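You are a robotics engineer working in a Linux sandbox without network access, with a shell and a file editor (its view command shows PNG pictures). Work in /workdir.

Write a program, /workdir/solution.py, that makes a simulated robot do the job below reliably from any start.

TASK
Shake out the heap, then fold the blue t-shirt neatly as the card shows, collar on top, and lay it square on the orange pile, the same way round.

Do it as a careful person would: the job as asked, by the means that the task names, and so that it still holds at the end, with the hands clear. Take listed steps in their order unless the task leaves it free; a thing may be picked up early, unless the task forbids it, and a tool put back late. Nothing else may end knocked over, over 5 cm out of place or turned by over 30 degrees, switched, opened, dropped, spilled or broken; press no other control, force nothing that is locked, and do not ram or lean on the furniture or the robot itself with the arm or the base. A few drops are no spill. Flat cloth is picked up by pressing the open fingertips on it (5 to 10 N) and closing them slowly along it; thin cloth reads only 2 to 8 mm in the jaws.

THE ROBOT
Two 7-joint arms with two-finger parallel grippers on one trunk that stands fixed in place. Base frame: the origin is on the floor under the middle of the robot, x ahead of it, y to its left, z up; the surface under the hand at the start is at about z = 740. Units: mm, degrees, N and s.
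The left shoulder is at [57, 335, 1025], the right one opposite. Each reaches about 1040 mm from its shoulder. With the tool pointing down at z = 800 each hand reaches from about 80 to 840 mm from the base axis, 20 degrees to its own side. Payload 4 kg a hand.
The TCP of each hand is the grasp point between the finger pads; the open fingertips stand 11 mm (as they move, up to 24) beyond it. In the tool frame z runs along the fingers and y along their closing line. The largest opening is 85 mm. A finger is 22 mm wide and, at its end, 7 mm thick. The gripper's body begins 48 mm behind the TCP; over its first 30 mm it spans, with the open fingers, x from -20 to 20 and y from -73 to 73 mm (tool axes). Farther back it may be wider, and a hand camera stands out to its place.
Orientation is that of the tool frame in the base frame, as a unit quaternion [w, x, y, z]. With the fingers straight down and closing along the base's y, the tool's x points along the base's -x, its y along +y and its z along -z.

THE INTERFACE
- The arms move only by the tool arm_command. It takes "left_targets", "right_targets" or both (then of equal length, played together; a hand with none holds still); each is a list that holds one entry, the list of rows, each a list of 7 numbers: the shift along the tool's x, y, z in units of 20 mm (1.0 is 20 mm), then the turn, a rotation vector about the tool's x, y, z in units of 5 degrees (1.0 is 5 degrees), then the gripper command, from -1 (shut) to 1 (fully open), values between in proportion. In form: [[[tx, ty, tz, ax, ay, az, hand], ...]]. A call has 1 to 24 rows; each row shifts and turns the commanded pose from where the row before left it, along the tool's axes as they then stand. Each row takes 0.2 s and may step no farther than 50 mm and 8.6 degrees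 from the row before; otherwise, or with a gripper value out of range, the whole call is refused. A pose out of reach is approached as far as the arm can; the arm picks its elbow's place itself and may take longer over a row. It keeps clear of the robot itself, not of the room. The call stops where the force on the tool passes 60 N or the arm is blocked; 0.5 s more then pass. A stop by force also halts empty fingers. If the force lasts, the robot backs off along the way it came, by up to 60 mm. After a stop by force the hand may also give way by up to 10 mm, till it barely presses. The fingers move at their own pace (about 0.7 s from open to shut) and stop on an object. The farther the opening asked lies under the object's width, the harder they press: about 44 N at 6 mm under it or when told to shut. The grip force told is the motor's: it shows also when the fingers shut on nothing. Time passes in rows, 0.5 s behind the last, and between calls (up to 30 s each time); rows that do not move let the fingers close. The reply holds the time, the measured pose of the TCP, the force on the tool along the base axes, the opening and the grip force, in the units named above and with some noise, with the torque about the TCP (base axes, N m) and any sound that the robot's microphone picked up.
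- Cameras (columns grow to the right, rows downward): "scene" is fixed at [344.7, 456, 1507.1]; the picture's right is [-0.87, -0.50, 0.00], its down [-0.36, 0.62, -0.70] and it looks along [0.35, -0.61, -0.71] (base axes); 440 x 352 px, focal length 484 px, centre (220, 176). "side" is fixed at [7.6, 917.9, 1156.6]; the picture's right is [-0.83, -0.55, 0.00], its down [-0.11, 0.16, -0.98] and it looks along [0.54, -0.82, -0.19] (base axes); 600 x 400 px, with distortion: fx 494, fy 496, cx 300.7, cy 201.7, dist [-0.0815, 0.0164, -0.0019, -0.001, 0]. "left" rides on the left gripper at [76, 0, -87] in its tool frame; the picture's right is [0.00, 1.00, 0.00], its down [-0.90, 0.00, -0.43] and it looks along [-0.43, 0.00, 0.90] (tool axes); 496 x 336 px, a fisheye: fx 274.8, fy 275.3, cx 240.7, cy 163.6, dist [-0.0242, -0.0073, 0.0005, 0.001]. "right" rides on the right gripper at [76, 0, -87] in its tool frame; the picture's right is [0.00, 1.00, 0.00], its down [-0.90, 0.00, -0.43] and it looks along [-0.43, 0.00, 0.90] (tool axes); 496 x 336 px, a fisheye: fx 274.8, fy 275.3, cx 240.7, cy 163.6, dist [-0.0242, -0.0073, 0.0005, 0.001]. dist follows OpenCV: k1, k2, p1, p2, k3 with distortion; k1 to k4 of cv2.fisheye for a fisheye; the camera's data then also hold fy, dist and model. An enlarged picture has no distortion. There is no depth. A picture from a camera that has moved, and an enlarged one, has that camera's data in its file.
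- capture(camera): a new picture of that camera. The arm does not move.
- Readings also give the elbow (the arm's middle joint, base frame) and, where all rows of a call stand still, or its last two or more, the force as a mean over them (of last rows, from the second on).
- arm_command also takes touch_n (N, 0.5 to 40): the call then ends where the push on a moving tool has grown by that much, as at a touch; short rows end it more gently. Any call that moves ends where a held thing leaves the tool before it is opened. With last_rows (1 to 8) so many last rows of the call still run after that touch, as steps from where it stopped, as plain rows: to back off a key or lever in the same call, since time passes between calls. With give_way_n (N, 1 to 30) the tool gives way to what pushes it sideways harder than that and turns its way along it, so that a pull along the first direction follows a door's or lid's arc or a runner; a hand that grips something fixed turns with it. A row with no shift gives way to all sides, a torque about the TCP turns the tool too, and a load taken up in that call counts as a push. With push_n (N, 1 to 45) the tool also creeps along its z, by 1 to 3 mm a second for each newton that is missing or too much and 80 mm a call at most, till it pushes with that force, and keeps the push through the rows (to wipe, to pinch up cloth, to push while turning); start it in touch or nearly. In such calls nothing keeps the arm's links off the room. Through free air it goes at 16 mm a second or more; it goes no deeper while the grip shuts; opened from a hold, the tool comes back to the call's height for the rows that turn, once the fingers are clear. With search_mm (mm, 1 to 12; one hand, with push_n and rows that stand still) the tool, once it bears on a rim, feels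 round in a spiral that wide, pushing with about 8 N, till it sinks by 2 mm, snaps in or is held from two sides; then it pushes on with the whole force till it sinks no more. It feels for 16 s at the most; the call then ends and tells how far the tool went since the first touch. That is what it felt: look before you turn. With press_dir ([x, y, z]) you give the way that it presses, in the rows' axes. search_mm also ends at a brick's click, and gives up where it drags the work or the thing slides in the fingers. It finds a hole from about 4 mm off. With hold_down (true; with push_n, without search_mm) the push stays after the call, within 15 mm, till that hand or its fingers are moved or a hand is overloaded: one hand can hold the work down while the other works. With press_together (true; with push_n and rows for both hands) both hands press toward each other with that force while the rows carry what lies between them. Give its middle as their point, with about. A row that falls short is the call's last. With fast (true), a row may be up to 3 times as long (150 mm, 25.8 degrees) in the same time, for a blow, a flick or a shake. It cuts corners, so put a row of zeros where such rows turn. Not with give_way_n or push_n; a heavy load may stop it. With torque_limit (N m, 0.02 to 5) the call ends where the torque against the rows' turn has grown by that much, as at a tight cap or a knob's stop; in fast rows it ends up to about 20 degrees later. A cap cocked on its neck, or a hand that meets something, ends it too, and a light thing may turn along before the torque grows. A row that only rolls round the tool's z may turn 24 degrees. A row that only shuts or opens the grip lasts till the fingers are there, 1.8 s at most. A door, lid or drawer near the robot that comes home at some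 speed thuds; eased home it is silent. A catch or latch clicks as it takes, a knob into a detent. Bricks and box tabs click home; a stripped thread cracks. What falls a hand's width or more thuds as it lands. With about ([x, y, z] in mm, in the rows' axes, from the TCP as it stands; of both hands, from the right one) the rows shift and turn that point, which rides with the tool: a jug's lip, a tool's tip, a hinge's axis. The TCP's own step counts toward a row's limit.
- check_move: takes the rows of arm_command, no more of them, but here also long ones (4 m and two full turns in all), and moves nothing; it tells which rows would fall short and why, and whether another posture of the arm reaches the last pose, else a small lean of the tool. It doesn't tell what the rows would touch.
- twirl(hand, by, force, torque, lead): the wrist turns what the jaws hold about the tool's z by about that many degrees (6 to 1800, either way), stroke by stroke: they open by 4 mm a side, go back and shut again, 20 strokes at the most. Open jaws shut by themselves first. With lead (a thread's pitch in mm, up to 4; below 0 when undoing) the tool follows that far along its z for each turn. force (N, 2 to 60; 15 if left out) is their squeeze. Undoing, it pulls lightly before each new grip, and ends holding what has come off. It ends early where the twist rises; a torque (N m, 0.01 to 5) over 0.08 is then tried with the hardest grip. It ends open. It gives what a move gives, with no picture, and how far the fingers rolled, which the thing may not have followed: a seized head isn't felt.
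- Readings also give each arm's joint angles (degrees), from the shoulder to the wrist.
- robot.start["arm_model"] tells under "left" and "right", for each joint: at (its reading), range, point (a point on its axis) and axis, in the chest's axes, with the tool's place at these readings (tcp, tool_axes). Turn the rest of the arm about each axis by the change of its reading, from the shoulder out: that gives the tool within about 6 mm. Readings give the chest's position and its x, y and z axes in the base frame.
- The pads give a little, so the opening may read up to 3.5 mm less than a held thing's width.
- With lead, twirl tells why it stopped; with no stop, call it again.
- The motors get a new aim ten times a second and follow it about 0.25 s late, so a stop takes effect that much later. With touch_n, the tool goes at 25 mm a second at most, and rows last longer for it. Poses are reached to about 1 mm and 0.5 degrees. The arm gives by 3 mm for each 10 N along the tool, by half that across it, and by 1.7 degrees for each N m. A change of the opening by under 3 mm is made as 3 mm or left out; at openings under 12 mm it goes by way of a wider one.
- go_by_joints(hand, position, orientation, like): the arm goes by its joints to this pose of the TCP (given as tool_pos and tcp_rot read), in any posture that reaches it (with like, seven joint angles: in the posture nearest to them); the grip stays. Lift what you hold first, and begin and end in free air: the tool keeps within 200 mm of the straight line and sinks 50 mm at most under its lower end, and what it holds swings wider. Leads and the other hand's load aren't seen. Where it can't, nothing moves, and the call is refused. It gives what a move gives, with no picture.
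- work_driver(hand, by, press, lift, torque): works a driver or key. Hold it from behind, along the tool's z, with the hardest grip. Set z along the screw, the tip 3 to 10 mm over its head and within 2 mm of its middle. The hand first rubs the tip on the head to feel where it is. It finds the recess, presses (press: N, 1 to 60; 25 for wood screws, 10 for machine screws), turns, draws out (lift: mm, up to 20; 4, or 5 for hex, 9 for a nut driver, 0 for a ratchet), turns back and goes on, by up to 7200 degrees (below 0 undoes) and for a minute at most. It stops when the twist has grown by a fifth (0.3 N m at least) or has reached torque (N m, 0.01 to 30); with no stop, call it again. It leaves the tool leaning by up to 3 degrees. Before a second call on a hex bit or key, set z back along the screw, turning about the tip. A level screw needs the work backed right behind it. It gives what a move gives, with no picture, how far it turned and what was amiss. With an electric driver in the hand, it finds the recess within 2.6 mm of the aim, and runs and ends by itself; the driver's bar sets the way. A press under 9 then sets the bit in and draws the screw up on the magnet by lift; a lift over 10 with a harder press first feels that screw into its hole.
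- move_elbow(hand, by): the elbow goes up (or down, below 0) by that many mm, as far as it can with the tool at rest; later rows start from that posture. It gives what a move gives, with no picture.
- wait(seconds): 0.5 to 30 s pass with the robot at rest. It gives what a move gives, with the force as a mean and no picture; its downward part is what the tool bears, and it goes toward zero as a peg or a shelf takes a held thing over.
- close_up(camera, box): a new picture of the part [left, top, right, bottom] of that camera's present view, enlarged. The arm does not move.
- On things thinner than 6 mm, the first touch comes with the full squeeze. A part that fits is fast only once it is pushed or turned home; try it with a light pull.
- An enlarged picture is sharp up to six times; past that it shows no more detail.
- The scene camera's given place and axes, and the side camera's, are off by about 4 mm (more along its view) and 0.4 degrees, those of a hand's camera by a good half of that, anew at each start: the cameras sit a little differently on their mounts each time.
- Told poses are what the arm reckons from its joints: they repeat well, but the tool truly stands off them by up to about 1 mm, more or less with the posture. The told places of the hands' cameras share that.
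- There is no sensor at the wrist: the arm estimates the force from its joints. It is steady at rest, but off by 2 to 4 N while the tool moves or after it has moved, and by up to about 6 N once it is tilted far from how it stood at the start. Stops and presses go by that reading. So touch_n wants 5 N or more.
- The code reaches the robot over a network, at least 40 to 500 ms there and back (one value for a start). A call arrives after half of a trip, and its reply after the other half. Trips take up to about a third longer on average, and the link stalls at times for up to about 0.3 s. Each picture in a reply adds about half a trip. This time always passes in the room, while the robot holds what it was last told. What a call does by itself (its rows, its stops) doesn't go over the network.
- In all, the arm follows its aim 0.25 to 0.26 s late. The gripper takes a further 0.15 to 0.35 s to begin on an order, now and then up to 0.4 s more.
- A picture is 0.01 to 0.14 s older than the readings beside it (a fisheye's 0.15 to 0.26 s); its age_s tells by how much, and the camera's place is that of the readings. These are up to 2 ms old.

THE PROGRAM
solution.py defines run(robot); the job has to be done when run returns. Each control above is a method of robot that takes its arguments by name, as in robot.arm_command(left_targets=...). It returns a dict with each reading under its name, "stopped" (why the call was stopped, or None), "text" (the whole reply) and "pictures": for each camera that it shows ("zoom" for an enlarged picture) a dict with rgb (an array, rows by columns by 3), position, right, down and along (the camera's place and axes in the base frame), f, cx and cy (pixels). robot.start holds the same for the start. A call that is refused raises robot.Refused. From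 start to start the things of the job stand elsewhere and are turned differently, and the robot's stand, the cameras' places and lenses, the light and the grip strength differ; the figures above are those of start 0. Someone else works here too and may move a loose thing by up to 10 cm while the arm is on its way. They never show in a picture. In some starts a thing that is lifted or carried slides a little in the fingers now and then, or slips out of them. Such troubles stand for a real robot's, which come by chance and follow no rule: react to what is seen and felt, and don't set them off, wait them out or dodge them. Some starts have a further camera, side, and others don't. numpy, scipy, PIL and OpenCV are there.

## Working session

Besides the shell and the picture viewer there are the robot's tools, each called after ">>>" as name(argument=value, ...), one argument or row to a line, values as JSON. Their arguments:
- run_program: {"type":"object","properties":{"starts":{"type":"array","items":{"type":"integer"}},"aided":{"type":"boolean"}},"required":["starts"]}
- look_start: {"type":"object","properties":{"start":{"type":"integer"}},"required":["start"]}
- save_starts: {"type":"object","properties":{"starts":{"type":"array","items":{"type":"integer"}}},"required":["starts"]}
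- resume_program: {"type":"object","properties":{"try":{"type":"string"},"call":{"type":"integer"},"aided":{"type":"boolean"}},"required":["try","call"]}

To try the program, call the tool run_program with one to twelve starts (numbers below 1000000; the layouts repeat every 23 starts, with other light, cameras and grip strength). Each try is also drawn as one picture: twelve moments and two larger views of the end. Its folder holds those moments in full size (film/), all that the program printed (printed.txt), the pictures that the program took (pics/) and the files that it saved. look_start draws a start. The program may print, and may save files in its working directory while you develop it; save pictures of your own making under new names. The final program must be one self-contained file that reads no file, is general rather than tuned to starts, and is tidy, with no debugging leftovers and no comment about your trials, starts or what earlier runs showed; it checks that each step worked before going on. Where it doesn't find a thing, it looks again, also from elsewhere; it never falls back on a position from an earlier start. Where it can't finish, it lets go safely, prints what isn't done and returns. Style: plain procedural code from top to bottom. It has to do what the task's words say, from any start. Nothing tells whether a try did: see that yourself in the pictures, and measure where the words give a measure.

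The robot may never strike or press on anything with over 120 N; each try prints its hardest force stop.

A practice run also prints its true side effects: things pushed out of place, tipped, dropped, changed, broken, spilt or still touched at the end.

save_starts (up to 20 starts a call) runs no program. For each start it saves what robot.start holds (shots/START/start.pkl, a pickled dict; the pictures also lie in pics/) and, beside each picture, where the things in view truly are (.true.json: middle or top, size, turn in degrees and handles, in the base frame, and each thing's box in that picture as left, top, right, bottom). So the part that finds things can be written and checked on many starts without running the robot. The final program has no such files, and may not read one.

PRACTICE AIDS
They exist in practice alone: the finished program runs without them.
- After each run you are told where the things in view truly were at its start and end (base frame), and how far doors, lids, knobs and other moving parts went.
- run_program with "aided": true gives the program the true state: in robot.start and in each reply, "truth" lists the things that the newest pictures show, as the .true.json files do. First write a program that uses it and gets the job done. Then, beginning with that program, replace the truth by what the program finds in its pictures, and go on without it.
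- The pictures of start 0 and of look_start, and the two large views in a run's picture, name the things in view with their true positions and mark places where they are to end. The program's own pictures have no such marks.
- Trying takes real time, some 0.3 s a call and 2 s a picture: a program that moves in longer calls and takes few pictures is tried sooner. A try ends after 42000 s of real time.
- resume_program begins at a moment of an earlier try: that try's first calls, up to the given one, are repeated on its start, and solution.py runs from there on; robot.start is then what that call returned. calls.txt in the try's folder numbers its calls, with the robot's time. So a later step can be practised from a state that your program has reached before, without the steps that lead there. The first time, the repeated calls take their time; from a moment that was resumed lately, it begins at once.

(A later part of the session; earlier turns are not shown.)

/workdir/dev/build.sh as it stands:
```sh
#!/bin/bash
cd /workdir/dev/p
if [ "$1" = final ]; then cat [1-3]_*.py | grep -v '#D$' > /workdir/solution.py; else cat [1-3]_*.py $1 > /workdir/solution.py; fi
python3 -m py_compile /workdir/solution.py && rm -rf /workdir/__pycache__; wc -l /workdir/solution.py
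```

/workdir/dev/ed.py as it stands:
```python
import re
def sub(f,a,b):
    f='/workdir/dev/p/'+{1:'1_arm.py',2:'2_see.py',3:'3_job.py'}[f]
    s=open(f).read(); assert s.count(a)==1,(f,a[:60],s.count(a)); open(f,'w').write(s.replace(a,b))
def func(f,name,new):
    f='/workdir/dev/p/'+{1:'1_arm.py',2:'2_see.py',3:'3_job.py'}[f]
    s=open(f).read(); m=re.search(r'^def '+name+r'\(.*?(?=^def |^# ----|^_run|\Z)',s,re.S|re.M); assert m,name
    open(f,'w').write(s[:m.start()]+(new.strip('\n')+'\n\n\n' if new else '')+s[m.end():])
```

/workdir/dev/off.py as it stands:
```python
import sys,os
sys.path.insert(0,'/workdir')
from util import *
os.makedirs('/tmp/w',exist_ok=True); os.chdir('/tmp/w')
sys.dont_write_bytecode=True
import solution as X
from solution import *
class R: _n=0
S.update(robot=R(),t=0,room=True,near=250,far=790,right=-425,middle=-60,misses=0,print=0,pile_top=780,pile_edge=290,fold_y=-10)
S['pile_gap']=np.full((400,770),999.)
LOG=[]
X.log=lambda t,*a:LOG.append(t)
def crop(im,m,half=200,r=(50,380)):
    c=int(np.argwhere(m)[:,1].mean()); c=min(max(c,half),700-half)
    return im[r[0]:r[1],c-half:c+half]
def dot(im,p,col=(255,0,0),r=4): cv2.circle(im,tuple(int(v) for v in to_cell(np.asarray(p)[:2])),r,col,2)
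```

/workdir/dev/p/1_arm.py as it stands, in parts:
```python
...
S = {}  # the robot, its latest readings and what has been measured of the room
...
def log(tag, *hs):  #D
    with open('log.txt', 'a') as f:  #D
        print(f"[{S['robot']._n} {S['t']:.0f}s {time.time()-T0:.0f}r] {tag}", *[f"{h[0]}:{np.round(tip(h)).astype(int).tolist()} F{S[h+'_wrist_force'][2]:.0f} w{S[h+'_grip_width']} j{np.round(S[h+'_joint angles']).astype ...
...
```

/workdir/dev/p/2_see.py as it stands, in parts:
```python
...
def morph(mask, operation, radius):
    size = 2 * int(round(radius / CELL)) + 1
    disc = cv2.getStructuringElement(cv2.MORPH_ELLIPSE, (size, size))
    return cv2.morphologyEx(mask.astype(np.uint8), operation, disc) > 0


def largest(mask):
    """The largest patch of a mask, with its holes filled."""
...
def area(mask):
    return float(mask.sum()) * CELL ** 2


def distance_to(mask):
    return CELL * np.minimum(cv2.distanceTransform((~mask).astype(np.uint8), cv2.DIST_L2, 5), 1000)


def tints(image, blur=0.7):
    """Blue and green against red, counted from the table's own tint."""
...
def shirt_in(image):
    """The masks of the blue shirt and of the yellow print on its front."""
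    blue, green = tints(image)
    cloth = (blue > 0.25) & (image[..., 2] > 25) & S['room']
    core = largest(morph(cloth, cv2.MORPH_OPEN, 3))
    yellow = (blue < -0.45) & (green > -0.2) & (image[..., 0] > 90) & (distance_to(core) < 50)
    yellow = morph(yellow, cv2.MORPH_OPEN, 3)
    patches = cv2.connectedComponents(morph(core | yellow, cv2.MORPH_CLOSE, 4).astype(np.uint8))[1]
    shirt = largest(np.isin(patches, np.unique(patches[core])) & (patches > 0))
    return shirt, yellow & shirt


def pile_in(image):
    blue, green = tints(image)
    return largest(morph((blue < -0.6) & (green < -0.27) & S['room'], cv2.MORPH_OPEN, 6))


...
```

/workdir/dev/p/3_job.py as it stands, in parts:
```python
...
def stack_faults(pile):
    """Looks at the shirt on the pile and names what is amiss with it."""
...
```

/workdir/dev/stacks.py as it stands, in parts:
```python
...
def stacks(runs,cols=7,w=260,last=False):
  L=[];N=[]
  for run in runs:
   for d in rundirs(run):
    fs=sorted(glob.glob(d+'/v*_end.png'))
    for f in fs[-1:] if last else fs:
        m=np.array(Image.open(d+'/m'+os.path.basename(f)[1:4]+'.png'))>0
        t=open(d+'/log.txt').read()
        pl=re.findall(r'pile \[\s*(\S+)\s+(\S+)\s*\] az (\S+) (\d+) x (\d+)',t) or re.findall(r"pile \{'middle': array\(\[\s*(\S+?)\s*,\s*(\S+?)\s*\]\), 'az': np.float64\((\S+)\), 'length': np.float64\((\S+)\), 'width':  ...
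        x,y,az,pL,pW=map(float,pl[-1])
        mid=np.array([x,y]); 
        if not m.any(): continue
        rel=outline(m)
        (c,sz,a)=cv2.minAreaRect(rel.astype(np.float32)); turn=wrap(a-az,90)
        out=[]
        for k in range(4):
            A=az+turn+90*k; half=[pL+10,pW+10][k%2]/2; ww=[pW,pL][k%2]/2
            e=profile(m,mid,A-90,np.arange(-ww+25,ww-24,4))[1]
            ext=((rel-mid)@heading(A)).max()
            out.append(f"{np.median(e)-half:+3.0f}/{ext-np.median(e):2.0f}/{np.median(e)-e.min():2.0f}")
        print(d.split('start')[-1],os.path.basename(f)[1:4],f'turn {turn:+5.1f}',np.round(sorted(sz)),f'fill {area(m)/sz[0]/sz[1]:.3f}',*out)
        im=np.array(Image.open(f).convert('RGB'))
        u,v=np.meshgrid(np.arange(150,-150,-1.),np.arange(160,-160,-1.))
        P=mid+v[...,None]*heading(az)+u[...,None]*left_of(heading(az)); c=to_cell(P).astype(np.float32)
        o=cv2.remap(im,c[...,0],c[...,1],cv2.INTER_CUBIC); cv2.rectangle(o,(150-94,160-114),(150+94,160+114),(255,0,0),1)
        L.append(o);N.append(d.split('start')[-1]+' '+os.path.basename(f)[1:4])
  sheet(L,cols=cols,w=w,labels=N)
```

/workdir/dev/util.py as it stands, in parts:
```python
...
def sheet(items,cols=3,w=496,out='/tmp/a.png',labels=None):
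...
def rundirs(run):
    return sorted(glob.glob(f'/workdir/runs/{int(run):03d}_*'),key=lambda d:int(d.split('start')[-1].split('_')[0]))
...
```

View /tmp/a.png

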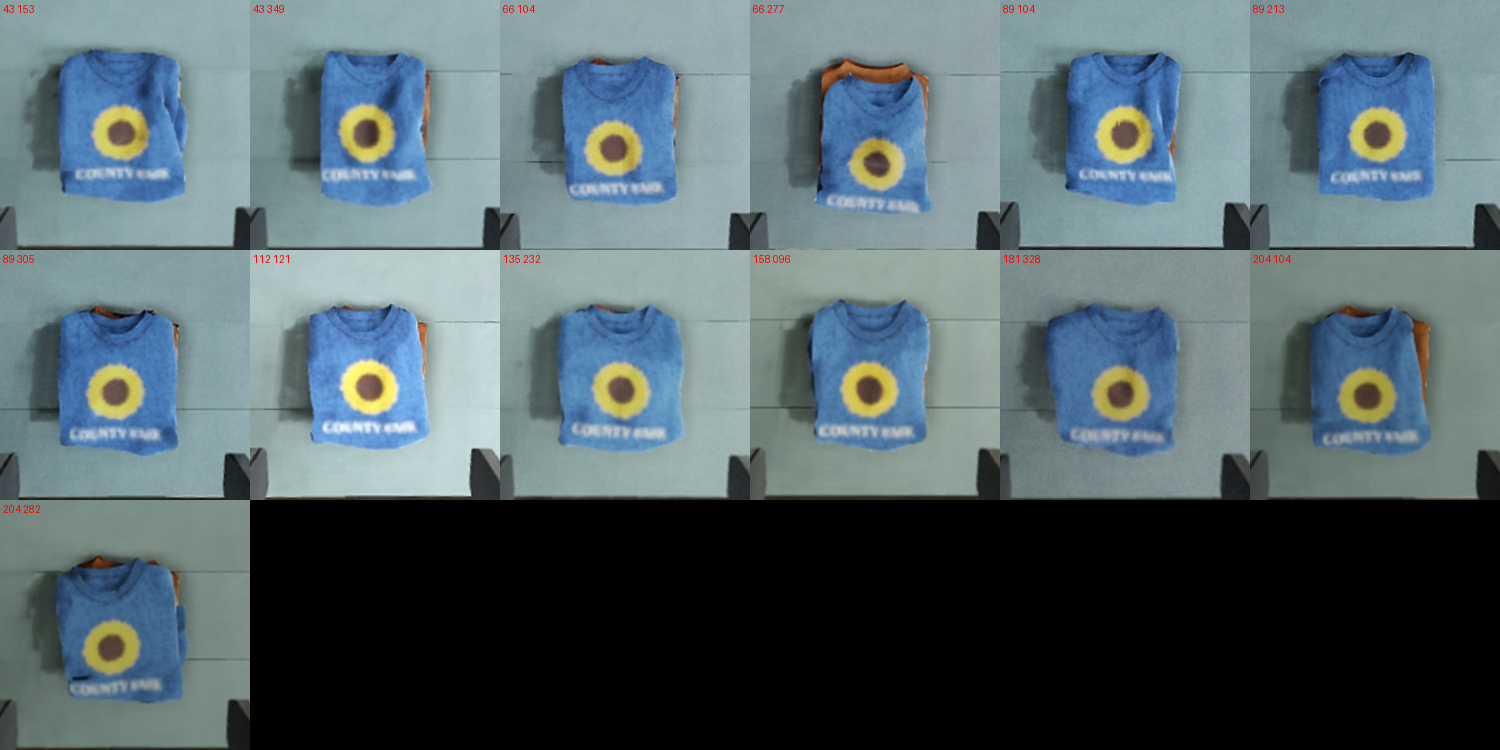

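```bash
cd /workdir/dev; python3 - <<'EOF'
from off import *
for run in ('028','026','025'):
  for d in rundirs(run):
    s=d.split('start')[-1]
    for f in sorted(glob.glob(d+'/v*_end.png'))[:1]:
        im=np.array(Image.open(f).convert('RGB'))
        if im.shape[1]<770: im=np.pad(im,((0,0),(0,770-im.shape[1]),(0,0)))
        b,g=tints(im); m=np.array(Image.open(f.replace('/v','/m').replace('_end','')))>0
        m=np.pad(m,((0,0),(0,770-m.shape[1])))
        m=morph(m,cv2.MORPH_ERODE,20)
        y=morph(m&(b<-0.6)&(im[...,0]>110),cv2.MORPH_ERODE,3)
        lv=np.log(im.astype(float)+6)
        tb=np.median((lv[...,2]-lv[...,0]-b)[y]); tg=np.median((lv[...,1]-lv[...,0]-g)[y])
        cl=m&(b>0.25)
        p0=sorted(glob.glob(d+'/v000*'))[0]; im0=np.array(Image.open(p0).convert('RGB')); im0=np.pad(im0,((0,0),(0,770-im0.shape[1]),(0,0))); b0,g0=tints(im0); P=morph(largest(morph((b0<-0.6)&(g0<-0.27),cv2.MORPH_OPEN,6)),cv2.MORPH_ERODE,10)
        print(run,s,int(s)%23,f'table b{tb:.2f} g{tg:.2f} | yellow b{np.median(b[y]):.2f} g',np.percentile(g[y],[5,50,95]).round(2),f'| cloth b',np.percentile(b[cl],[5,50]).round(2),'| orange b',np.median(b0[P]).round(2),'g',np.percentile(g0[P],[50,90]).round(2))
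EOF
```

```text
028 43 20 table b0.17 g0.17 | yellow b-0.95 g [-0.28 -0.21 -0.19] | cloth b [0.4  0.66] | orange b -1.07 g [-0.5  -0.47]
028 66 20 table b0.15 g0.14 | yellow b-0.89 g [-0.25 -0.19 -0.17] | cloth b [0.41 0.66] | orange b -0.93 g [-0.4  -0.38]
028 89 20 table b0.20 g0.18 | yellow b-0.95 g [-0.28 -0.22 -0.2 ] | cloth b [0.37 0.67] | orange b -1.1 g [-0.52 -0.5 ]
028 112 20 table b0.10 g0.11 | yellow b-0.89 g [-0.26 -0.17 -0.13] | cloth b [0.38 0.65] | orange b -0.99 g [-0.43 -0.4 ]
028 135 20 table b0.11 g0.13 | yellow b-0.87 g [-0.22 -0.17 -0.16] | cloth b [0.39 0.62] | orange b -0.88 g [-0.35 -0.33]
028 158 20 table b0.06 g0.12 | yellow b-0.98 g [-0.24 -0.2  -0.18] | cloth b [0.41 0.66] | orange b -1.09 g [-0.49 -0.47]
028 181 20 table b0.11 g0.12 | yellow b-0.90 g [-0.22 -0.18 -0.17] | cloth b [0.43 0.64] | orange b -1.0 g [-0.44 -0.41]
028 204 20 table b0.08 g0.14 | yellow b-0.97 g [-0.21 -0.18 -0.17] | cloth b [0.38 0.68] | orange b -1.09 g [-0.49 -0.46]
026 75 6 table b0.12 g0.13 | yellow b-0.92 g [-0.2  -0.16 -0.15] | cloth b [0.44 0.67] | orange b -1.02 g [-0.45 -0.43]
026 76 7 table b0.12 g0.12 | yellow b-0.92 g [-0.23 -0.17 -0.15] | cloth b [0.38 0.71] | orange b -1.1 g [-0.51 -0.48]
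026 77 8 table b-0.07 g0.02 | yellow b-0.86 g [-0.23 -0.15 -0.14] | cloth b [0.37 0.64] | orange b -1.05 g [-0.45 -0.42]
026 79 10 table b0.15 g0.13 | yellow b-0.84 g [-0.2  -0.17 -0.16] | cloth b [0.39 0.7 ] | orange b -0.99 g [-0.46 -0.43]
026 80 11 table b0.08 g0.10 | yellow b-0.84 g [-0.21 -0.15 -0.15] | cloth b [0.38 0.69] | orange b -0.99 g [-0.43 -0.41]
026 82 13 table b-0.02 g0.03 | yellow b-0.70 g [-0.15 -0.09 -0.07] | cloth b [0.38 0.59] | orange b -1.05 g [-0.47 -0.45]
026 83 14 table b0.08 g0.08 | yellow b-0.78 g [-0.18 -0.14 -0.14] | cloth b [0.42 0.64] | orange b -1.02 g [-0.46 -0.43]
026 86 17 table b0.08 g0.10 | yellow b-0.86 g [-0.21 -0.16 -0.15] | cloth b [0.48 0.67] | orange b -1.02 g [-0.46 -0.44]
026 95 3 table b0.10 g0.10 | yellow b-0.94 g [-0.24 -0.18 -0.17] | cloth b [0.4  0.69] | orange b -1.07 g [-0.51 -0.49]
026 109 17 table b0.06 g0.10 | yellow b-0.78 g [-0.19 -0.13 -0.13] | cloth b [0.35 0.62] | orange b -0.98 g [-0.4  -0.37]
026 132 17 table b-0.01 g0.05 | yellow b-0.88 g [-0.24 -0.16 -0.12] | cloth b [0.43 0.66] | orange b -1.04 g [-0.46 -0.44]
026 155 17 table b0.01 g0.05 | yellow b-0.81 g [-0.2  -0.14 -0.14] | cloth b [0.44 0.6 ] | orange b -0.98 g [-0.41 -0.38]
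025 62 16 table b0.20 g0.17 | yellow b-0.86 g [-0.2  -0.17 -0.16] | cloth b [0.53 0.67] | orange b -1.01 g [-0.46 -0.42]
025 64 18 table b0.05 g0.08 | yellow b-0.87 g [-0.21 -0.15 -0.14] | cloth b [0.41 0.67] | orange b -1.06 g [-0.46 -0.43]
025 65 19 table b0.08 g0.09 | yellow b-0.90 g [-0.2  -0.15 -0.14] | cloth b [0.56 0.68] | orange b -1.08 g [-0.48 -0.45]
025 69 0 table b0.10 g0.11 | yellow b-0.93 g [-0.23 -0.19 -0.17] | cloth b [0.38 0.7 ] | orange b -1.09 g [-0.52 -0.5 ]
025 70 1 table b0.08 g0.10 | yellow b-0.92 g [-0.25 -0.18 -0.17] | cloth b [0.56 0.7 ] | orange b -1.05 g [-0.48 -0.46]
025 71 2 table b0.17 g0.13 | yellow b-0.76 g [-0.17 -0.14 -0.14] | cloth b [0.51 0.63] | orange b -1.05 g [-0.49 -0.47]
025 72 3 table b0.11 g0.11 | yellow b-0.82 g [-0.2  -0.15 -0.14] | cloth b [0.51 0.66] | orange b -0.97 g [-0.42 -0.39]
025 73 4 table b0.07 g0.09 | yellow b-0.96 g [-0.2  -0.16 -0.14] | cloth b [0.39 0.7 ] | orange b -1.11 g [-0.5  -0.47]
025 74 5 table b0.03 g0.07 | yellow b-0.84 g [-0.21 -0.12 -0.12] | cloth b [0.54 0.61] | orange b -0.99 g [-0.38 -0.35]
025 78 9 table b0.03 g0.08 | yellow b-0.88 g [-0.23 -0.15 -0.13] | cloth b [0.34 0.64] | orange b -1.07 g [-0.46 -0.43]
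025 81 12 table b0.05 g0.08 | yellow b-0.89 g [-0.22 -0.14 -0.13] | cloth b [0.57 0.66] | orange b -1.01 g [-0.43 -0.4 ]
```

```bash
cd /workdir/dev; cp -r p p_v28; cat > /tmp/e.py <<'EOF'
from ed import *
sub(2, "(blue < -0.45) & (green > -0.2) & (image", "(blue < -0.45) & (green > 0.32 * blue) & (image")
sub(2, "(blue < -0.6) & (green < -0.27) & S['room']", "(blue < -0.6) & (green < 0.32 * blue) & S['room']")
EOF
PYTHONPATH=. python3 /tmp/e.py; ./build.sh; python3 - <<'EOF'
from off import *
def old(image):
    blue, green = tints(image)
    cloth = (blue > 0.25) & (image[..., 2] > 25)
    core = largest(morph(cloth, cv2.MORPH_OPEN, 3))
    yellow = (blue < -0.45) & (green > -0.2) & (image[..., 0] > 90) & (distance_to(core) < 50)
    yellow = morph(yellow, cv2.MORPH_OPEN, 3)
    patches = cv2.connectedComponents(morph(core | yellow, cv2.MORPH_CLOSE, 4).astype(np.uint8))[1]
    shirt = largest(np.isin(patches, np.unique(patches[core])) & (patches > 0))
    return shirt, yellow & shirt, largest(morph((blue < -0.6) & (green < -0.27), cv2.MORPH_OPEN, 6))
E=[];O=[];P=[]
for run in ('028','026','025'):
  for d in rundirs(run):
    s=d.split('start')[-1]
    for f in sorted(glob.glob(d+'/v*_end.png')+glob.glob(d+'/v*_opened.png')+glob.glob(d+'/v000*')):
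        im=np.array(Image.open(f).convert('RGB')); im=np.pad(im,((0,0),(0,770-im.shape[1]),(0,0)))
        m0,y0,p0=old(im); m1,y1=shirt_in(im); p1=pile_in(im)
        if 'end' in f: E.append((int(area(y0)),int(area(y1)),int(area(m1)-area(m0)),int(area(p0)),int(area(p1))))
        elif 'opened' in f: O.append((int(area(y0)),int(area(y1))))
        else: P.append((int(area(p0)),int(area(p1)-area(p0))))
print(E); print(sorted(O)); print(P)
EOF
```

```text
1224 /workdir/solution.py
[(1560, 3564, 0, 252, 0), (1004, 3696, 0, 0, 0), (2152, 3580, 0, 0, 0), (2104, 3252, 0, 3488, 3488), (0, 3572, 0, 244, 352), (0, 3488, 0, 0, 580), (0, 3508, 0, 0, 0), (3244, 3704, 0, 0, 132), (3472, 3852, 0, 0, 0), (2376, 3652, 0, 0, 984), (2888, 3684, 0, 0, 0), (3304, 3848, 0, 1196, 1196), (3232, 3652, 0, 400, 492), (3408, 3824, 0, 0, 0), (3604, 3968, 0, 0, 0), (3676, 3968, 0, 0, 0), (3536, 3852, 0, 0, 0), (3844, 4140, 0, 0, 0), (3404, 3716, 0, 0, 0), (3512, 3512, 0, 0, 0), (3700, 3868, 0, 0, 0), (3720, 3992, 0, 0, 0), (3516, 3768, 0, 0, 0), (3328, 4004, 0, 0, 0), (3664, 3800, 0, 0, 0), (3456, 3836, 0, 0, 0), (3644, 3812, 0, 0, 0), (3408, 3752, 0, 460, 460), (3636, 3936, 0, 0, 0), (3300, 3708, 0, 0, 0), (3144, 3688, 0, 0, 0), (2968, 3816, 0, 0, 0), (3436, 3424, 0, 424, 424), (3584, 3836, 0, 0, 0), (3420, 3896, 0, 0, 252), (3752, 3936, 0, 0, 168), (3688, 3856, 0, 0, 0), (3580, 3916, 0, 0, 128), (3652, 3932, 0, 0, 412)]
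[(0, 0), (0, 0), (0, 0), (0, 0), (0, 0), (0, 0), (0, 0), (0, 0), (0, 0), (0, 0), (0, 0), (0, 0), (0, 0), (0, 0), (0, 0), (0, 0), (0, 0), (0, 0), (0, 0), (0, 0), (0, 0), (0, 0), (0, 0), (0, 0), (0, 0), (0, 0), (0, 0), (0, 0), (0, 0), (0, 0), (0, 0), (0, 0), (0, 0), (0, 0), (0, 0), (0, 0), (0, 0), (0, 0), (0, 0), (0, 0), (0, 0), (0, 0), (0, 0), (0, 0), (0, 0), (0, 0), (0, 0), (0, 0), (0, 0), (0, 0), (0, 0), (0, 0), (0, 0), (0, 0), (0, 0), (0, 0), (0, 0), (0, 0), (0, 0), (0, 0), (0, 0), (0, 0), (0, 0), (0, 0), (0, 0), (0, 0), (0, 0), (0, 0), (0, 0), (0, 0), (0, 0), (0, 0), (0, 0), (0, 0), (0, 0), (0, 0), (0, 0), (0, 0), (0, 0), (0, 0), (0, 0), (0, 0), (0, 0), (0, 0), (0, 0), (0, 0), (0, 0), (332, 292), (336, 312), (396, 348), (724, 1904), (1488, 1368), (2528, 2484), (2792, 2880), (2820, 2820), (2848, 2880), (2948, 3016), (2968, 3196), (3008, 2912), (3076, 2876), (3100, 3196), (3200, 3352)]
[(42796, 0), (40976, 0), (41076, 0), (40100, 0), (41072, 4), (41956, 0), (40560, 8), (41508, 0), (36480, 0), (41364, 0), (41048, 0), (41624, 0), (40352, 0), (41012, 0), (41280, 0), (41572, 0), (41088, 0), (40248, 8), (41244, 0), (40652, 0), (38228, 0), (41372, 0), (33604, 4), (37008, 0), (37828, 0), (38084, 0), (37932, 0), (40596, 0), (37124, 0), (38120, 48), (40344, 24), (40724, 0)]
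```

```bash
cd /workdir/dev; rm -f /tmp/a.png; python3 - <<'EOF'
from util import *
L=[];N=[]
for d in rundirs('028'):
    s=d.split('start')[-1]
    v=open(d+'/log.txt').readline().split()[-1]
    for f in sorted(glob.glob(d+'/v*_strip.png')):
        n=int(os.path.basename(f)[1:4])
        fs=[f'{d}/v{n-7:03d}_side.png',f,f'{d}/v{n+6:03d}_carry.png']
        for g in fs:
            L.append(np.array(Image.open(g).convert('RGB'))[90:340,410:630] if os.path.exists(g) else np.zeros((250,220,3),np.uint8)); N.append(f'{s} V{v} '+os.path.basename(g)[1:4])
sheet(L,cols=9,w=190,labels=N)
EOF
```

```text
(no output)
```

View /tmp/a.png

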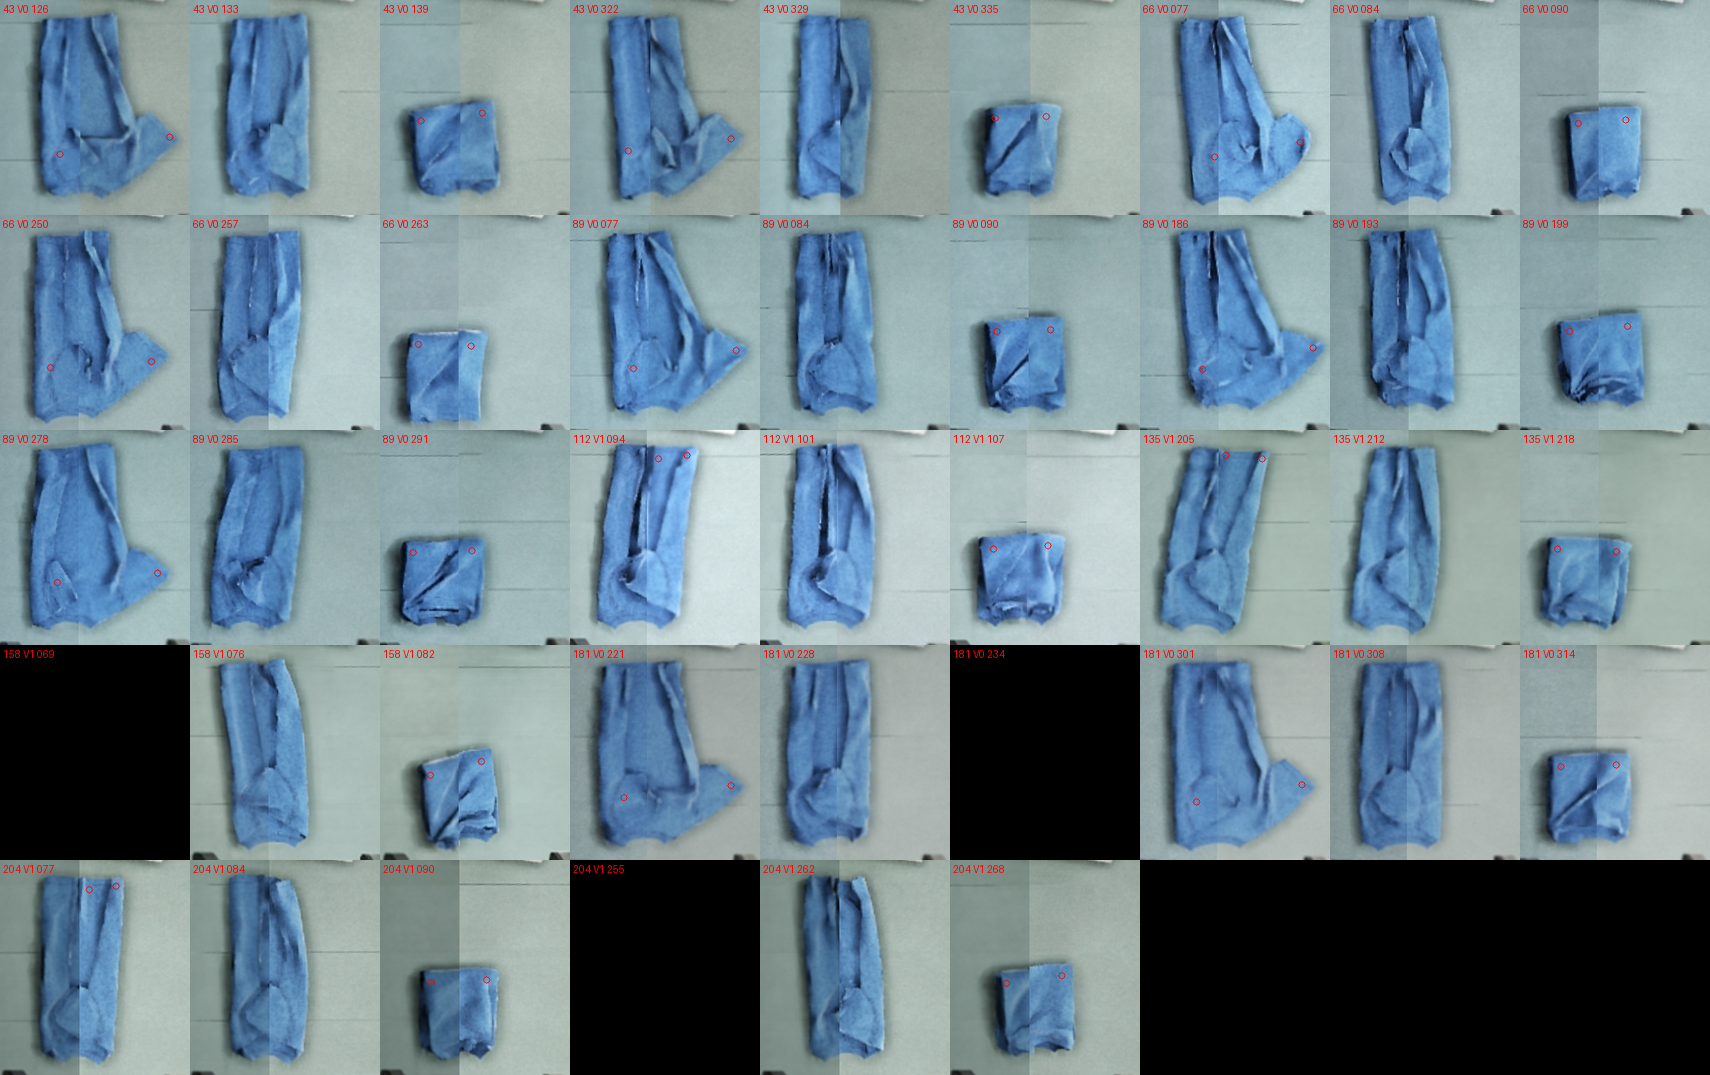

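```bash
cd /workdir/runs; for s in 43 66 89 112 135 158 181 204; do grep -A4 "] strip" 028_start$s/log.txt | grep -vE "^--" | sed -E "s/np.float64//g; s/ F-?[0-9]+//g; s/([0-9]\.[0-9])[0-9]+/\1/g" | cut -d']' -f2- | cut -c1-150 | grep -v packet | head -8; echo; done | head -70; echo; for s in 83 86 75; do grep -A4 "] strip" 026_start$s/log.txt | sed -E "s/np.float64//g; s/ F-?[0-9]+//g; s/([0-9]\.[0-9])[0-9]+/\1/g" | cut -d']' -f2- | cut -c1-150 | head -4; done
```

```text
 strip {'middle': array([ 496.1, -358.1]), 'az': (-0.7), 'length': (419.2), 'width': (195.0)}
 pinch l:[672,-298,750] w4.3 j[30,76,-32,45,20,28,16] r:[683,-424,745] w2.9 j[-12,64,6,53,-18,70,-68]
 turned l:[338,-293,759] w4.0 j[64,51,-5,88,19,15,-23] r:[337,-421,758] w2.9 j[-27,32,2,128,-21,30,-42]
 truth [[306,-334,760],[317,-397,753],[374,-310,750],[377,-397,749],[297,-367,749]] 0.2 top781.0 
 strip {'middle': array([ 491.9, -347.7]), 'az': (-2.4), 'length': (420.8), 'width': (169.3)}
 pinch l:[680,-295,750] w1.9 j[36,74,-10,42,-17,30,38] r:[674,-405,744] w2.4 j[-11,61,6,59,-18,66,-71]
 turned l:[330,-285,759] w1.9 j[70,50,6,90,-16,15,9] r:[331,-395,758] w2.4 j[-26,32,1,131,-25,27,-43]
 truth [[306,-310,755],[317,-351,753],[386,-283,750],[360,-369,758],[293,-332,742]] 0.2 top789.0 

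 strip {'middle': array([ 487.7, -364.6]), 'az': (4.4), 'length': (429.7), 'width': (166.7)}
 pinch l:[677,-299,749] w3.5 j[32,80,-40,33,31,40,12] r:[673,-397,745] w3.8 j[-10,62,5,57,-16,68,-66]
 turned l:[311,-331,758] w3.5 j[66,53,-9,85,39,16,-44] r:[318,-427,758] w3.8 j[-29,32,2,130,-19,29,-38]
 truth [[283,-379,745],[298,-389,744],[383,-327,756],[396,-437,747],[286,-380,742]] 0.2 top779.0 
 strip {'middle': array([ 484.4, -336.9 ]), 'az': (-3.8), 'length': (434.9), 'width': (176.5)}
 pinch l:[671,-294,751] w3.5 j[30,75,-27,44,6,28,28] r:[675,-404,746] w3.1 j[-10,61,6,59,-18,66,-73]
 turned l:[309,-271,760] w3.5 j[67,48,-1,94,3,13,-7] r:[303,-382,759] w3.1 j[-26,30,-1,137,-26,22,-43]
 truth [[259,-299,742],[264,-365,742],[406,-274,755],[365,-359,755],[281,-342,743]] 0.2 top781.0 

 strip {'middle': array([ 491.1, -349.7]), 'az': (2.4), 'length': (416.7), 'width': (175.3)}
 pinch l:[675,-296,749] w2.8 j[31,80,-43,33,32,42,15] r:[678,-390,746] w3.1 j[-10,62,5,57,-17,68,-69]
 turned l:[336,-309,758] w2.8 j[58,53,-16,86,42,18,-39] r:[341,-402,758] w3.1 j[-25,32,0,129,-21,28,-43]
 truth [[309,-342,747],[318,-362,756],[372,-301,755],[378,-407,750],[291,-365,743]] 0.2 top780.0 
 strip {'middle': array([ 498.5, -363.4]), 'az': (4.2), 'length': (418.7), 'width': (181.6)}
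 pinch l:[681,-296,750] w2.4 j[33,74,-24,45,15,25,11] r:[681,-397,745] w3.1 j[-10,63,6,54,-17,70,-67]
 turned l:[337,-326,760] w2.4 j[72,53,4,85,14,14,-28] r:[344,-424,758] w3.1 j[-26,33,2,126,-19,31,-40]
 truth [[312,-367,756],[328,-399,747],[383,-316,754],[388,-414,752],[304,-381,742]] 0.2 top782.0 

 strip {'middle': array([ 495.7, -343.4]), 'az': (-0.8), 'length': (422.9), 'width': (182.0)}
 pinch l:[677,-295,750] w5.2 j[30,76,-31,44,19,28,17] r:[683,-385,746] w4.0 j[-9,62,6,57,-18,67,-72]
 turned l:[332,-295,759] w4.8 j[66,51,-2,88,15,15,-20] r:[331,-384,758] w3.6 j[-24,31,0,132,-24,26,-44]
 truth [[304,-330,747],[320,-341,757],[399,-299,760],[378,-388,751],[298,-341,744]] 0.2 top787.0 

 strip {'middle': array([ 488.5, -337.0]), 'az': (-4.8), 'length': (427.7), 'width': (186.1)}
 pinch l:[676,-301,750] w4.0 j[27,81,-48,40,39,34,14] r:[675,-399,745] w5.2 j[-10,61,7,59,-19,66,-73]
 turned l:[323,-275,757] w3.6 j[56,51,-17,91,43,18,-40] r:[314,-371,759] w3.2 j[-24,30,-1,137,-27,21,-46]
 truth [[304,-309,744],[295,-331,755],[402,-291,755],[365,-372,751],[291,-326,742]] 0.2 top784.0 

 strip {'middle': array([ 489.9, -352.6]), 'az': (6.3), 'length': (430.8), 'width': (174.4)}
 pinch l:[669,-278,749] w4.8 j[31,75,-31,43,22,34,11] r:[681,-375,747] w4.0 j[-4,63,16,55,-26,71,-62]
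 turned l:[305,-323,760] w4.8 j[69,52,-4,86,25,16,-35] r:[321,-421,758] w3.2 j[-19,32,15,130,-31,32,-25]
 truth [[269,-365,745],[331,-421,769],[362,-308,749],[383,-407,758],[283,-376,742]] 0.2 top779.0 

 strip {'middle': array([ 486.9, -341.5]), 'az': (-0.5), 'length': (428.9), 'width': (181.0)}
 pinch l:[673,-287,750] w5.1 j[28,81,-48,34,36,44,18] r:[679,-399,745] w4.5 j[-10,62,6,58,-18,67,-70]
 turned l:[313,-283,758] w4.8 j[56,51,-18,91,40,17,-36] r:[313,-394,757] w3.8 j[-28,31,0,134,-26,25,-40]
 truth [[278,-315,743],[295,-370,744],[386,-284,755],[373,-382,754],[287,-348,742]] 0.2 top787.0 

 strip {'middle': array([ 490.5 , -356.7]), 'az': (1.8), 'length': (434.9), 'width': (178.2)}
 pinch l:[685,-291,749] w1.9 j[27,79,-44,44,42,30,2] r:[671,-392,746] w3.2 j[-10,61,5,59,-17,67,-69]
 turned l:[311,-313,757] w1.9 j[65,52,-11,86,47,20,-54] r:[315,-410,758] w2.9 j[-29,31,1,132,-22,26,-39]
 truth [[284,-358,744],[314,-394,761],[378,-304,752],[380,-407,752],[292,-367,742]] 0.2 top787.0 
 strip {'middle': array([ 493.4, -370.0]), 'az': (4.2), 'length': (424.8), 'width': (177.7)}
 pinch l:[681,-305,750] w5.1 j[34,75,-24,43,15,26,10] r:[668,-404,746] w5.6 j[-6,62,16,58,-26,69,-61]
 turned l:[325,-336,759] w3.2 j[76,53,7,83,12,15,-29] r:[331,-431,758] w5.1 j[-20,33,14,128,-29,32,-28]
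 truth [[290,-377,744],[305,-435,760],[381,-337,750],[390,-410,754],[301,-377,742]] 0.2 top782.0 


 strip {'middle': array([514.3, -38.9 ]), 'az': (-3.8), 'length': (428.4), 'width': (170.6)}
 pinch l:[708,3,746] w4.8 j[1,78,-62,49,48,62,34] r:[700,-105,745] w4.1 j[3,68,-29,49,16,65,-116]
 turned l:[346,28,758] w4.4 j[3,48,-51,120,58,27,-20] r:[339,-79,759] w4.1 j[12,36,-27,126,15,16,-142]
 truth [[315,-7,746],[310,-44,745],[398,8,762],[409,-90,755],[313,-43,742]] 0.2 top776.0 
 strip {'middle': array([527.3, -67.8]), 'az': (-0.5), 'length': (431.2), 'width': (164.0)}
 pinch l:[722,-20,746] w3.3 j[7,75,-47,44,32,59,37] r:[715,-122,746] w5.2 j[11,68,-3,44,-10,69,-99]
 turned l:[352,-16,758] w3.3 j[18,42,-33,117,36,18,-6] r:[349,-116,758] w3.3 j[16,34,-12,127,-18,18,-101]
 truth [[316,-52,745],[334,-77,745],[403,-37,759],[420,-106,756],[327,-90,742]] 0.2 top776.0 
 strip {'middle': array([519.9,   4.8]), 'az': (-2.3), 'length': (431.0), 'width': (176.3)}
 pinch l:[704,50,747] w3.6 j[-7,80,-71,56,58,64,30] r:[713,-54,745] w5.3 j[6,77,-48,36,35,74,-122]
 turned l:[346,61,758] w3.6 j[-9,55,-64,123,69,37,-27] r:[344,-39,758] w4.8 j[15,39,-30,120,24,20,-153]
 truth [[308,31,750],[318,7,745],[406,63,755],[402,-48,751],[320,6,742]] 0.2 top780.0 
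```

```bash
cd /workdir/dev; for s in 43 66 89 112 135 158 181 204; do grep -B1 -E "stack excess|not lying" ../runs/028_start$s/log.txt | grep truth | cut -d']' -f2- | sed "s/^/$s/" | cut -c1-200; done; python3 - <<'EOF'
from off import *
import re
for d in rundirs('028'):
    s=d.split('start')[-1]; L=open(d+'/log.txt').read().split('\n')
    for f in sorted(glob.glob(d+'/v*_end.png')):
        n=int(os.path.basename(f)[1:4])
        pl=[l for l in L if '] pile [' in l and int(l[1:].split()[0])<n][-1]
        g=re.search(r'pile \[\s*(\S+)\s+(\S+)\] az (\S+) (\S+) x (\S+)',pl).groups(); g=[float(v) for v in g]
        pile=dict(middle=np.array(g[:2]),az=g[2],length=g[3],width=g[4])
        im=np.array(Image.open(f).convert('RGB'))
        X.go_over_pile=lambda *a:None; X.top_view=lambda *a:(im,None); X.save=lambda *a:None; X.logtruth=lambda:None
        r=stack_faults(pile); print(s,n,g,LOG[-1][5:],r)
        dn=[l for l in L if '] down' in l and int(l[1:].split()[0])<n][-1]; print('     ',re.sub(r' j\[.*?\]','',dn))
EOF
```

```text
43 truth [[502,117,788],[478,-38,789],[447,75,796],[483,17,796],[553,46,782]] 0.32 top819.0 [[332,136,807],[325,-48,788],[539,-41,793],[546,135,779]]
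43 truth [[491,85,793],[447,27,786],[451,92,804],[473,5,786],[551,51,782]] 0.27 top824.0 [[324,117,799],[335,-43,799],[536,-39,789],[552,122,790]]
66 truth [[518,100,786],[489,16,786],[464,85,801],[451,-10,811],[541,58,783]] 0.27 top819.0 [[332,127,797],[337,-40,810],[541,-29,791],[534,138,787]]
66 truth [[509,84,789],[488,22,792],[384,96,797],[435,10,808],[510,28,783]] 0.25 top825.0 [[314,-49,809],[524,-25,783],[512,107,793],[319,135,795]]
89 truth [[503,74,784],[472,19,786],[482,102,795],[473,-5,798],[552,34,782]] 0.28 top820.0 [[329,-41,810],[541,-46,795],[547,123,799],[340,134,798]]
89 truth [[501,91,789],[481,1,788],[473,85,802],[478,-2,799],[550,37,784]] 0.3 top813.0 [[335,129,790],[328,-53,801],[545,-50,791],[532,124,800]]
89 truth [[507,90,785],[484,3,792],[453,89,791],[492,85,796],[531,56,788]] 0.29 top820.0 [[332,144,799],[330,-44,804],[527,-35,790],[533,141,795]]
112 truth [[507,103,785],[489,7,783],[433,90,798],[479,13,806],[543,58,783]] 0.28 top817.0 [[332,136,805],[335,-42,792],[532,-30,791],[537,145,781]]
135 truth [[499,95,792],[475,-40,789],[439,74,790],[474,13,798],[538,48,783]] 0.3 top817.0 [[330,142,797],[342,-54,799],[527,-45,784],[534,145,782]]
158 truth [[522,146,779],[474,11,783],[476,87,792],[478,-3,800],[545,44,783]] 0.29 top817.0 [[331,131,800],[337,-38,796],[539,-36,785],[542,133,788]]
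181 truth [[504,134,760],[475,1,787],[477,71,789],[513,72,783],[543,35,783]] 0.31 top817.0 [[337,139,790],[315,-37,786],[537,-37,786],[529,163,781]]
204 truth [[521,104,795],[463,23,783],[452,94,800],[461,14,804],[532,60,783]] 0.27 top821.0 [[329,138,805],[330,-43,797],[540,-8,784],[518,147,790]]
204 truth [[516,107,786],[471,-35,797],[458,83,795],[449,15,797],[531,71,783]] 0.29 top818.0 [[329,132,796],[327,-45,809],[530,-26,798],[520,149,790]]
43 153 [438.0, 41.0, -2.1, 220.0, 179.0]  excess [12. 13.] shift [2. 5.] turn 2.1 out 4 [[8.0, 8.0], [10.0, 6.0]] emblem [-11.   1.] 3564.0 bare 0.0 []
      [145 461s 3992r] down l:[352,119,797] F8 w6.8 r:[343,-28,797] F2 w6.0
43 349 [438.0, 41.0, -2.2, 221.0, 179.0]  excess [ 13. -13.] shift [-3. -0.] turn 2.2 out 10 [[8.0, 14.0], [8.0, 6.0]] emblem [-7. 12.] 3696.0 bare 0.0 ['something sticks out']
      [341 1086s 8753r] down l:[352,100,796] F5 w6.8 r:[346,-12,796] F3 w6.8
66 104 [432.0, 45.0, -2.6, 217.0, 177.0]  excess [ 7. -8.] shift [-1.  6.] turn 3.9 out 5 [[8.0, 6.0], [13.0, 6.0]] emblem [-27.   9.] 3580.0 bare 0.0 []
      [96 309s 2514r] down l:[347,106,797] F5 w7.7 r:[342,-8,797] F4 w6.3
66 277 [432.0, 45.0, -2.7, 218.0, 176.0]  excess [-13.  -4.] shift [-23.  -8.] turn -0.7 out 11 [[8.0, 15.0], [12.0, 7.0]] emblem [-29.  -2.] 3252.0 bare 3488.0 ['its edges are off', 'something sticks out']
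      [269 889s 7315r] down l:[347,111,797] F6 w6.6 r:[340,-12,797] F3 w7.3
89 104 [436.0, 45.0, -2.4, 218.0, 177.0]  excess [15. -8.] shift [-0.  1.] turn 0.1 out 7 [[11.0, 8.0], [11.0, 6.0]] emblem [-10.  -5.] 3572.0 bare 352.0 ['its size is off']
      [96 283s 2346r] down l:[352,111,796] F5 w6.6 r:[346,-15,796] F4 w6.3
89 213 [437.0, 44.0, -2.4, 218.0, 178.0]  excess [ 6. -2.] shift [ 1. -4.] turn 2.4 out 6 [[10.0, 4.0], [10.0, 6.0]] emblem [-12.  -4.] 3488.0 bare 580.0 []
      [205 615s 5372r] down l:[350,115,795] F1 w5.2 r:[343,-20,796] F3 w6.3
89 305 [436.0, 45.0, -2.9, 217.0, 176.0]  excess [3. 2.] shift [-8.  8.] turn 2.9 out 8 [[12.0, 6.0], [10.0, 4.0]] emblem [-14.   3.] 3508.0 bare 0.0 []
      [297 891s 7510r] down l:[351,121,796] F5 w5.2 r:[344,-20,796] F4 w6.3
112 121 [438.0, 46.0, -2.3, 217.0, 175.0]  excess [4. 2.] shift [-1.  8.] turn 6.2 out 6 [[10.0, 9.0], [12.0, 6.0]] emblem [-16.  -4.] 3704.0 bare 132.0 []
      [113 333s 2811r] down l:[352,116,796] F4 w5.6 r:[347,-17,795] F4 w7.2
135 232 [438.0, 45.0, -2.6, 218.0, 177.0]  excess [ 4. 13.] shift [-2.  3.] turn 3.8 out 5 [[9.0, 9.0], [13.0, 6.0]] emblem [-20.  -1.] 3852.0 bare 0.0 []
      [224 783s 6193r] down l:[352,119,796] F2 w6.8 r:[346,-22,795] F6 w6.8
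158 96 [441.0, 45.0, -2.1, 218.0, 178.0]  excess [10.  4.] shift [-1.  6.] turn 2.1 out 8 [[12.0, 10.0], [12.0, 10.0]] emblem [-22.  -1.] 3652.0 bare 984.0 []
      [88 272s 2166r] down l:[356,110,796] F8 w4.0 r:[349,-11,795] F3 w6.8
181 328 [436.0, 48.0, -2.5, 218.0, 177.0]  excess [16. 23.] shift [-3. 16.] turn 2.5 out 8 [[12.0, 6.0], [14.0, 12.0]] emblem [-22. -17.] 3684.0 bare 0.0 ['its size is off', 'its edges are off', 'its collar is not in the middle']
      [320 1026s 7911r] down l:[350,118,794] F9 w2.6 r:[345,-13,796] F6 w6.4
204 104 [437.0, 43.0, -2.4, 219.0, 178.0]  excess [5. 0.] shift [-10.  12.] turn 7.3 out 9 [[12.0, 13.0], [11.0, 9.0]] emblem [-19.   1.] 3848.0 bare 1196.0 ['it lies askew']
      [96 302s 2438r] down l:[351,112,797] F4 w8.0 r:[345,-18,796] F1 w8.0
204 282 [438.0, 43.0, -2.2, 219.0, 178.0]  excess [ 2. 16.] shift [-10.   2.] turn 9.9 out 8 [[11.0, 12.0], [12.0, 6.0]] emblem [-20.  22.] 3652.0 bare 492.0 ['its size is off', 'it lies askew', 'its collar is not in the middle']
      [274 885s 8070r] down l:[350,113,796] F7 w7.7 r:[345,-21,796] F1 w6.4
```

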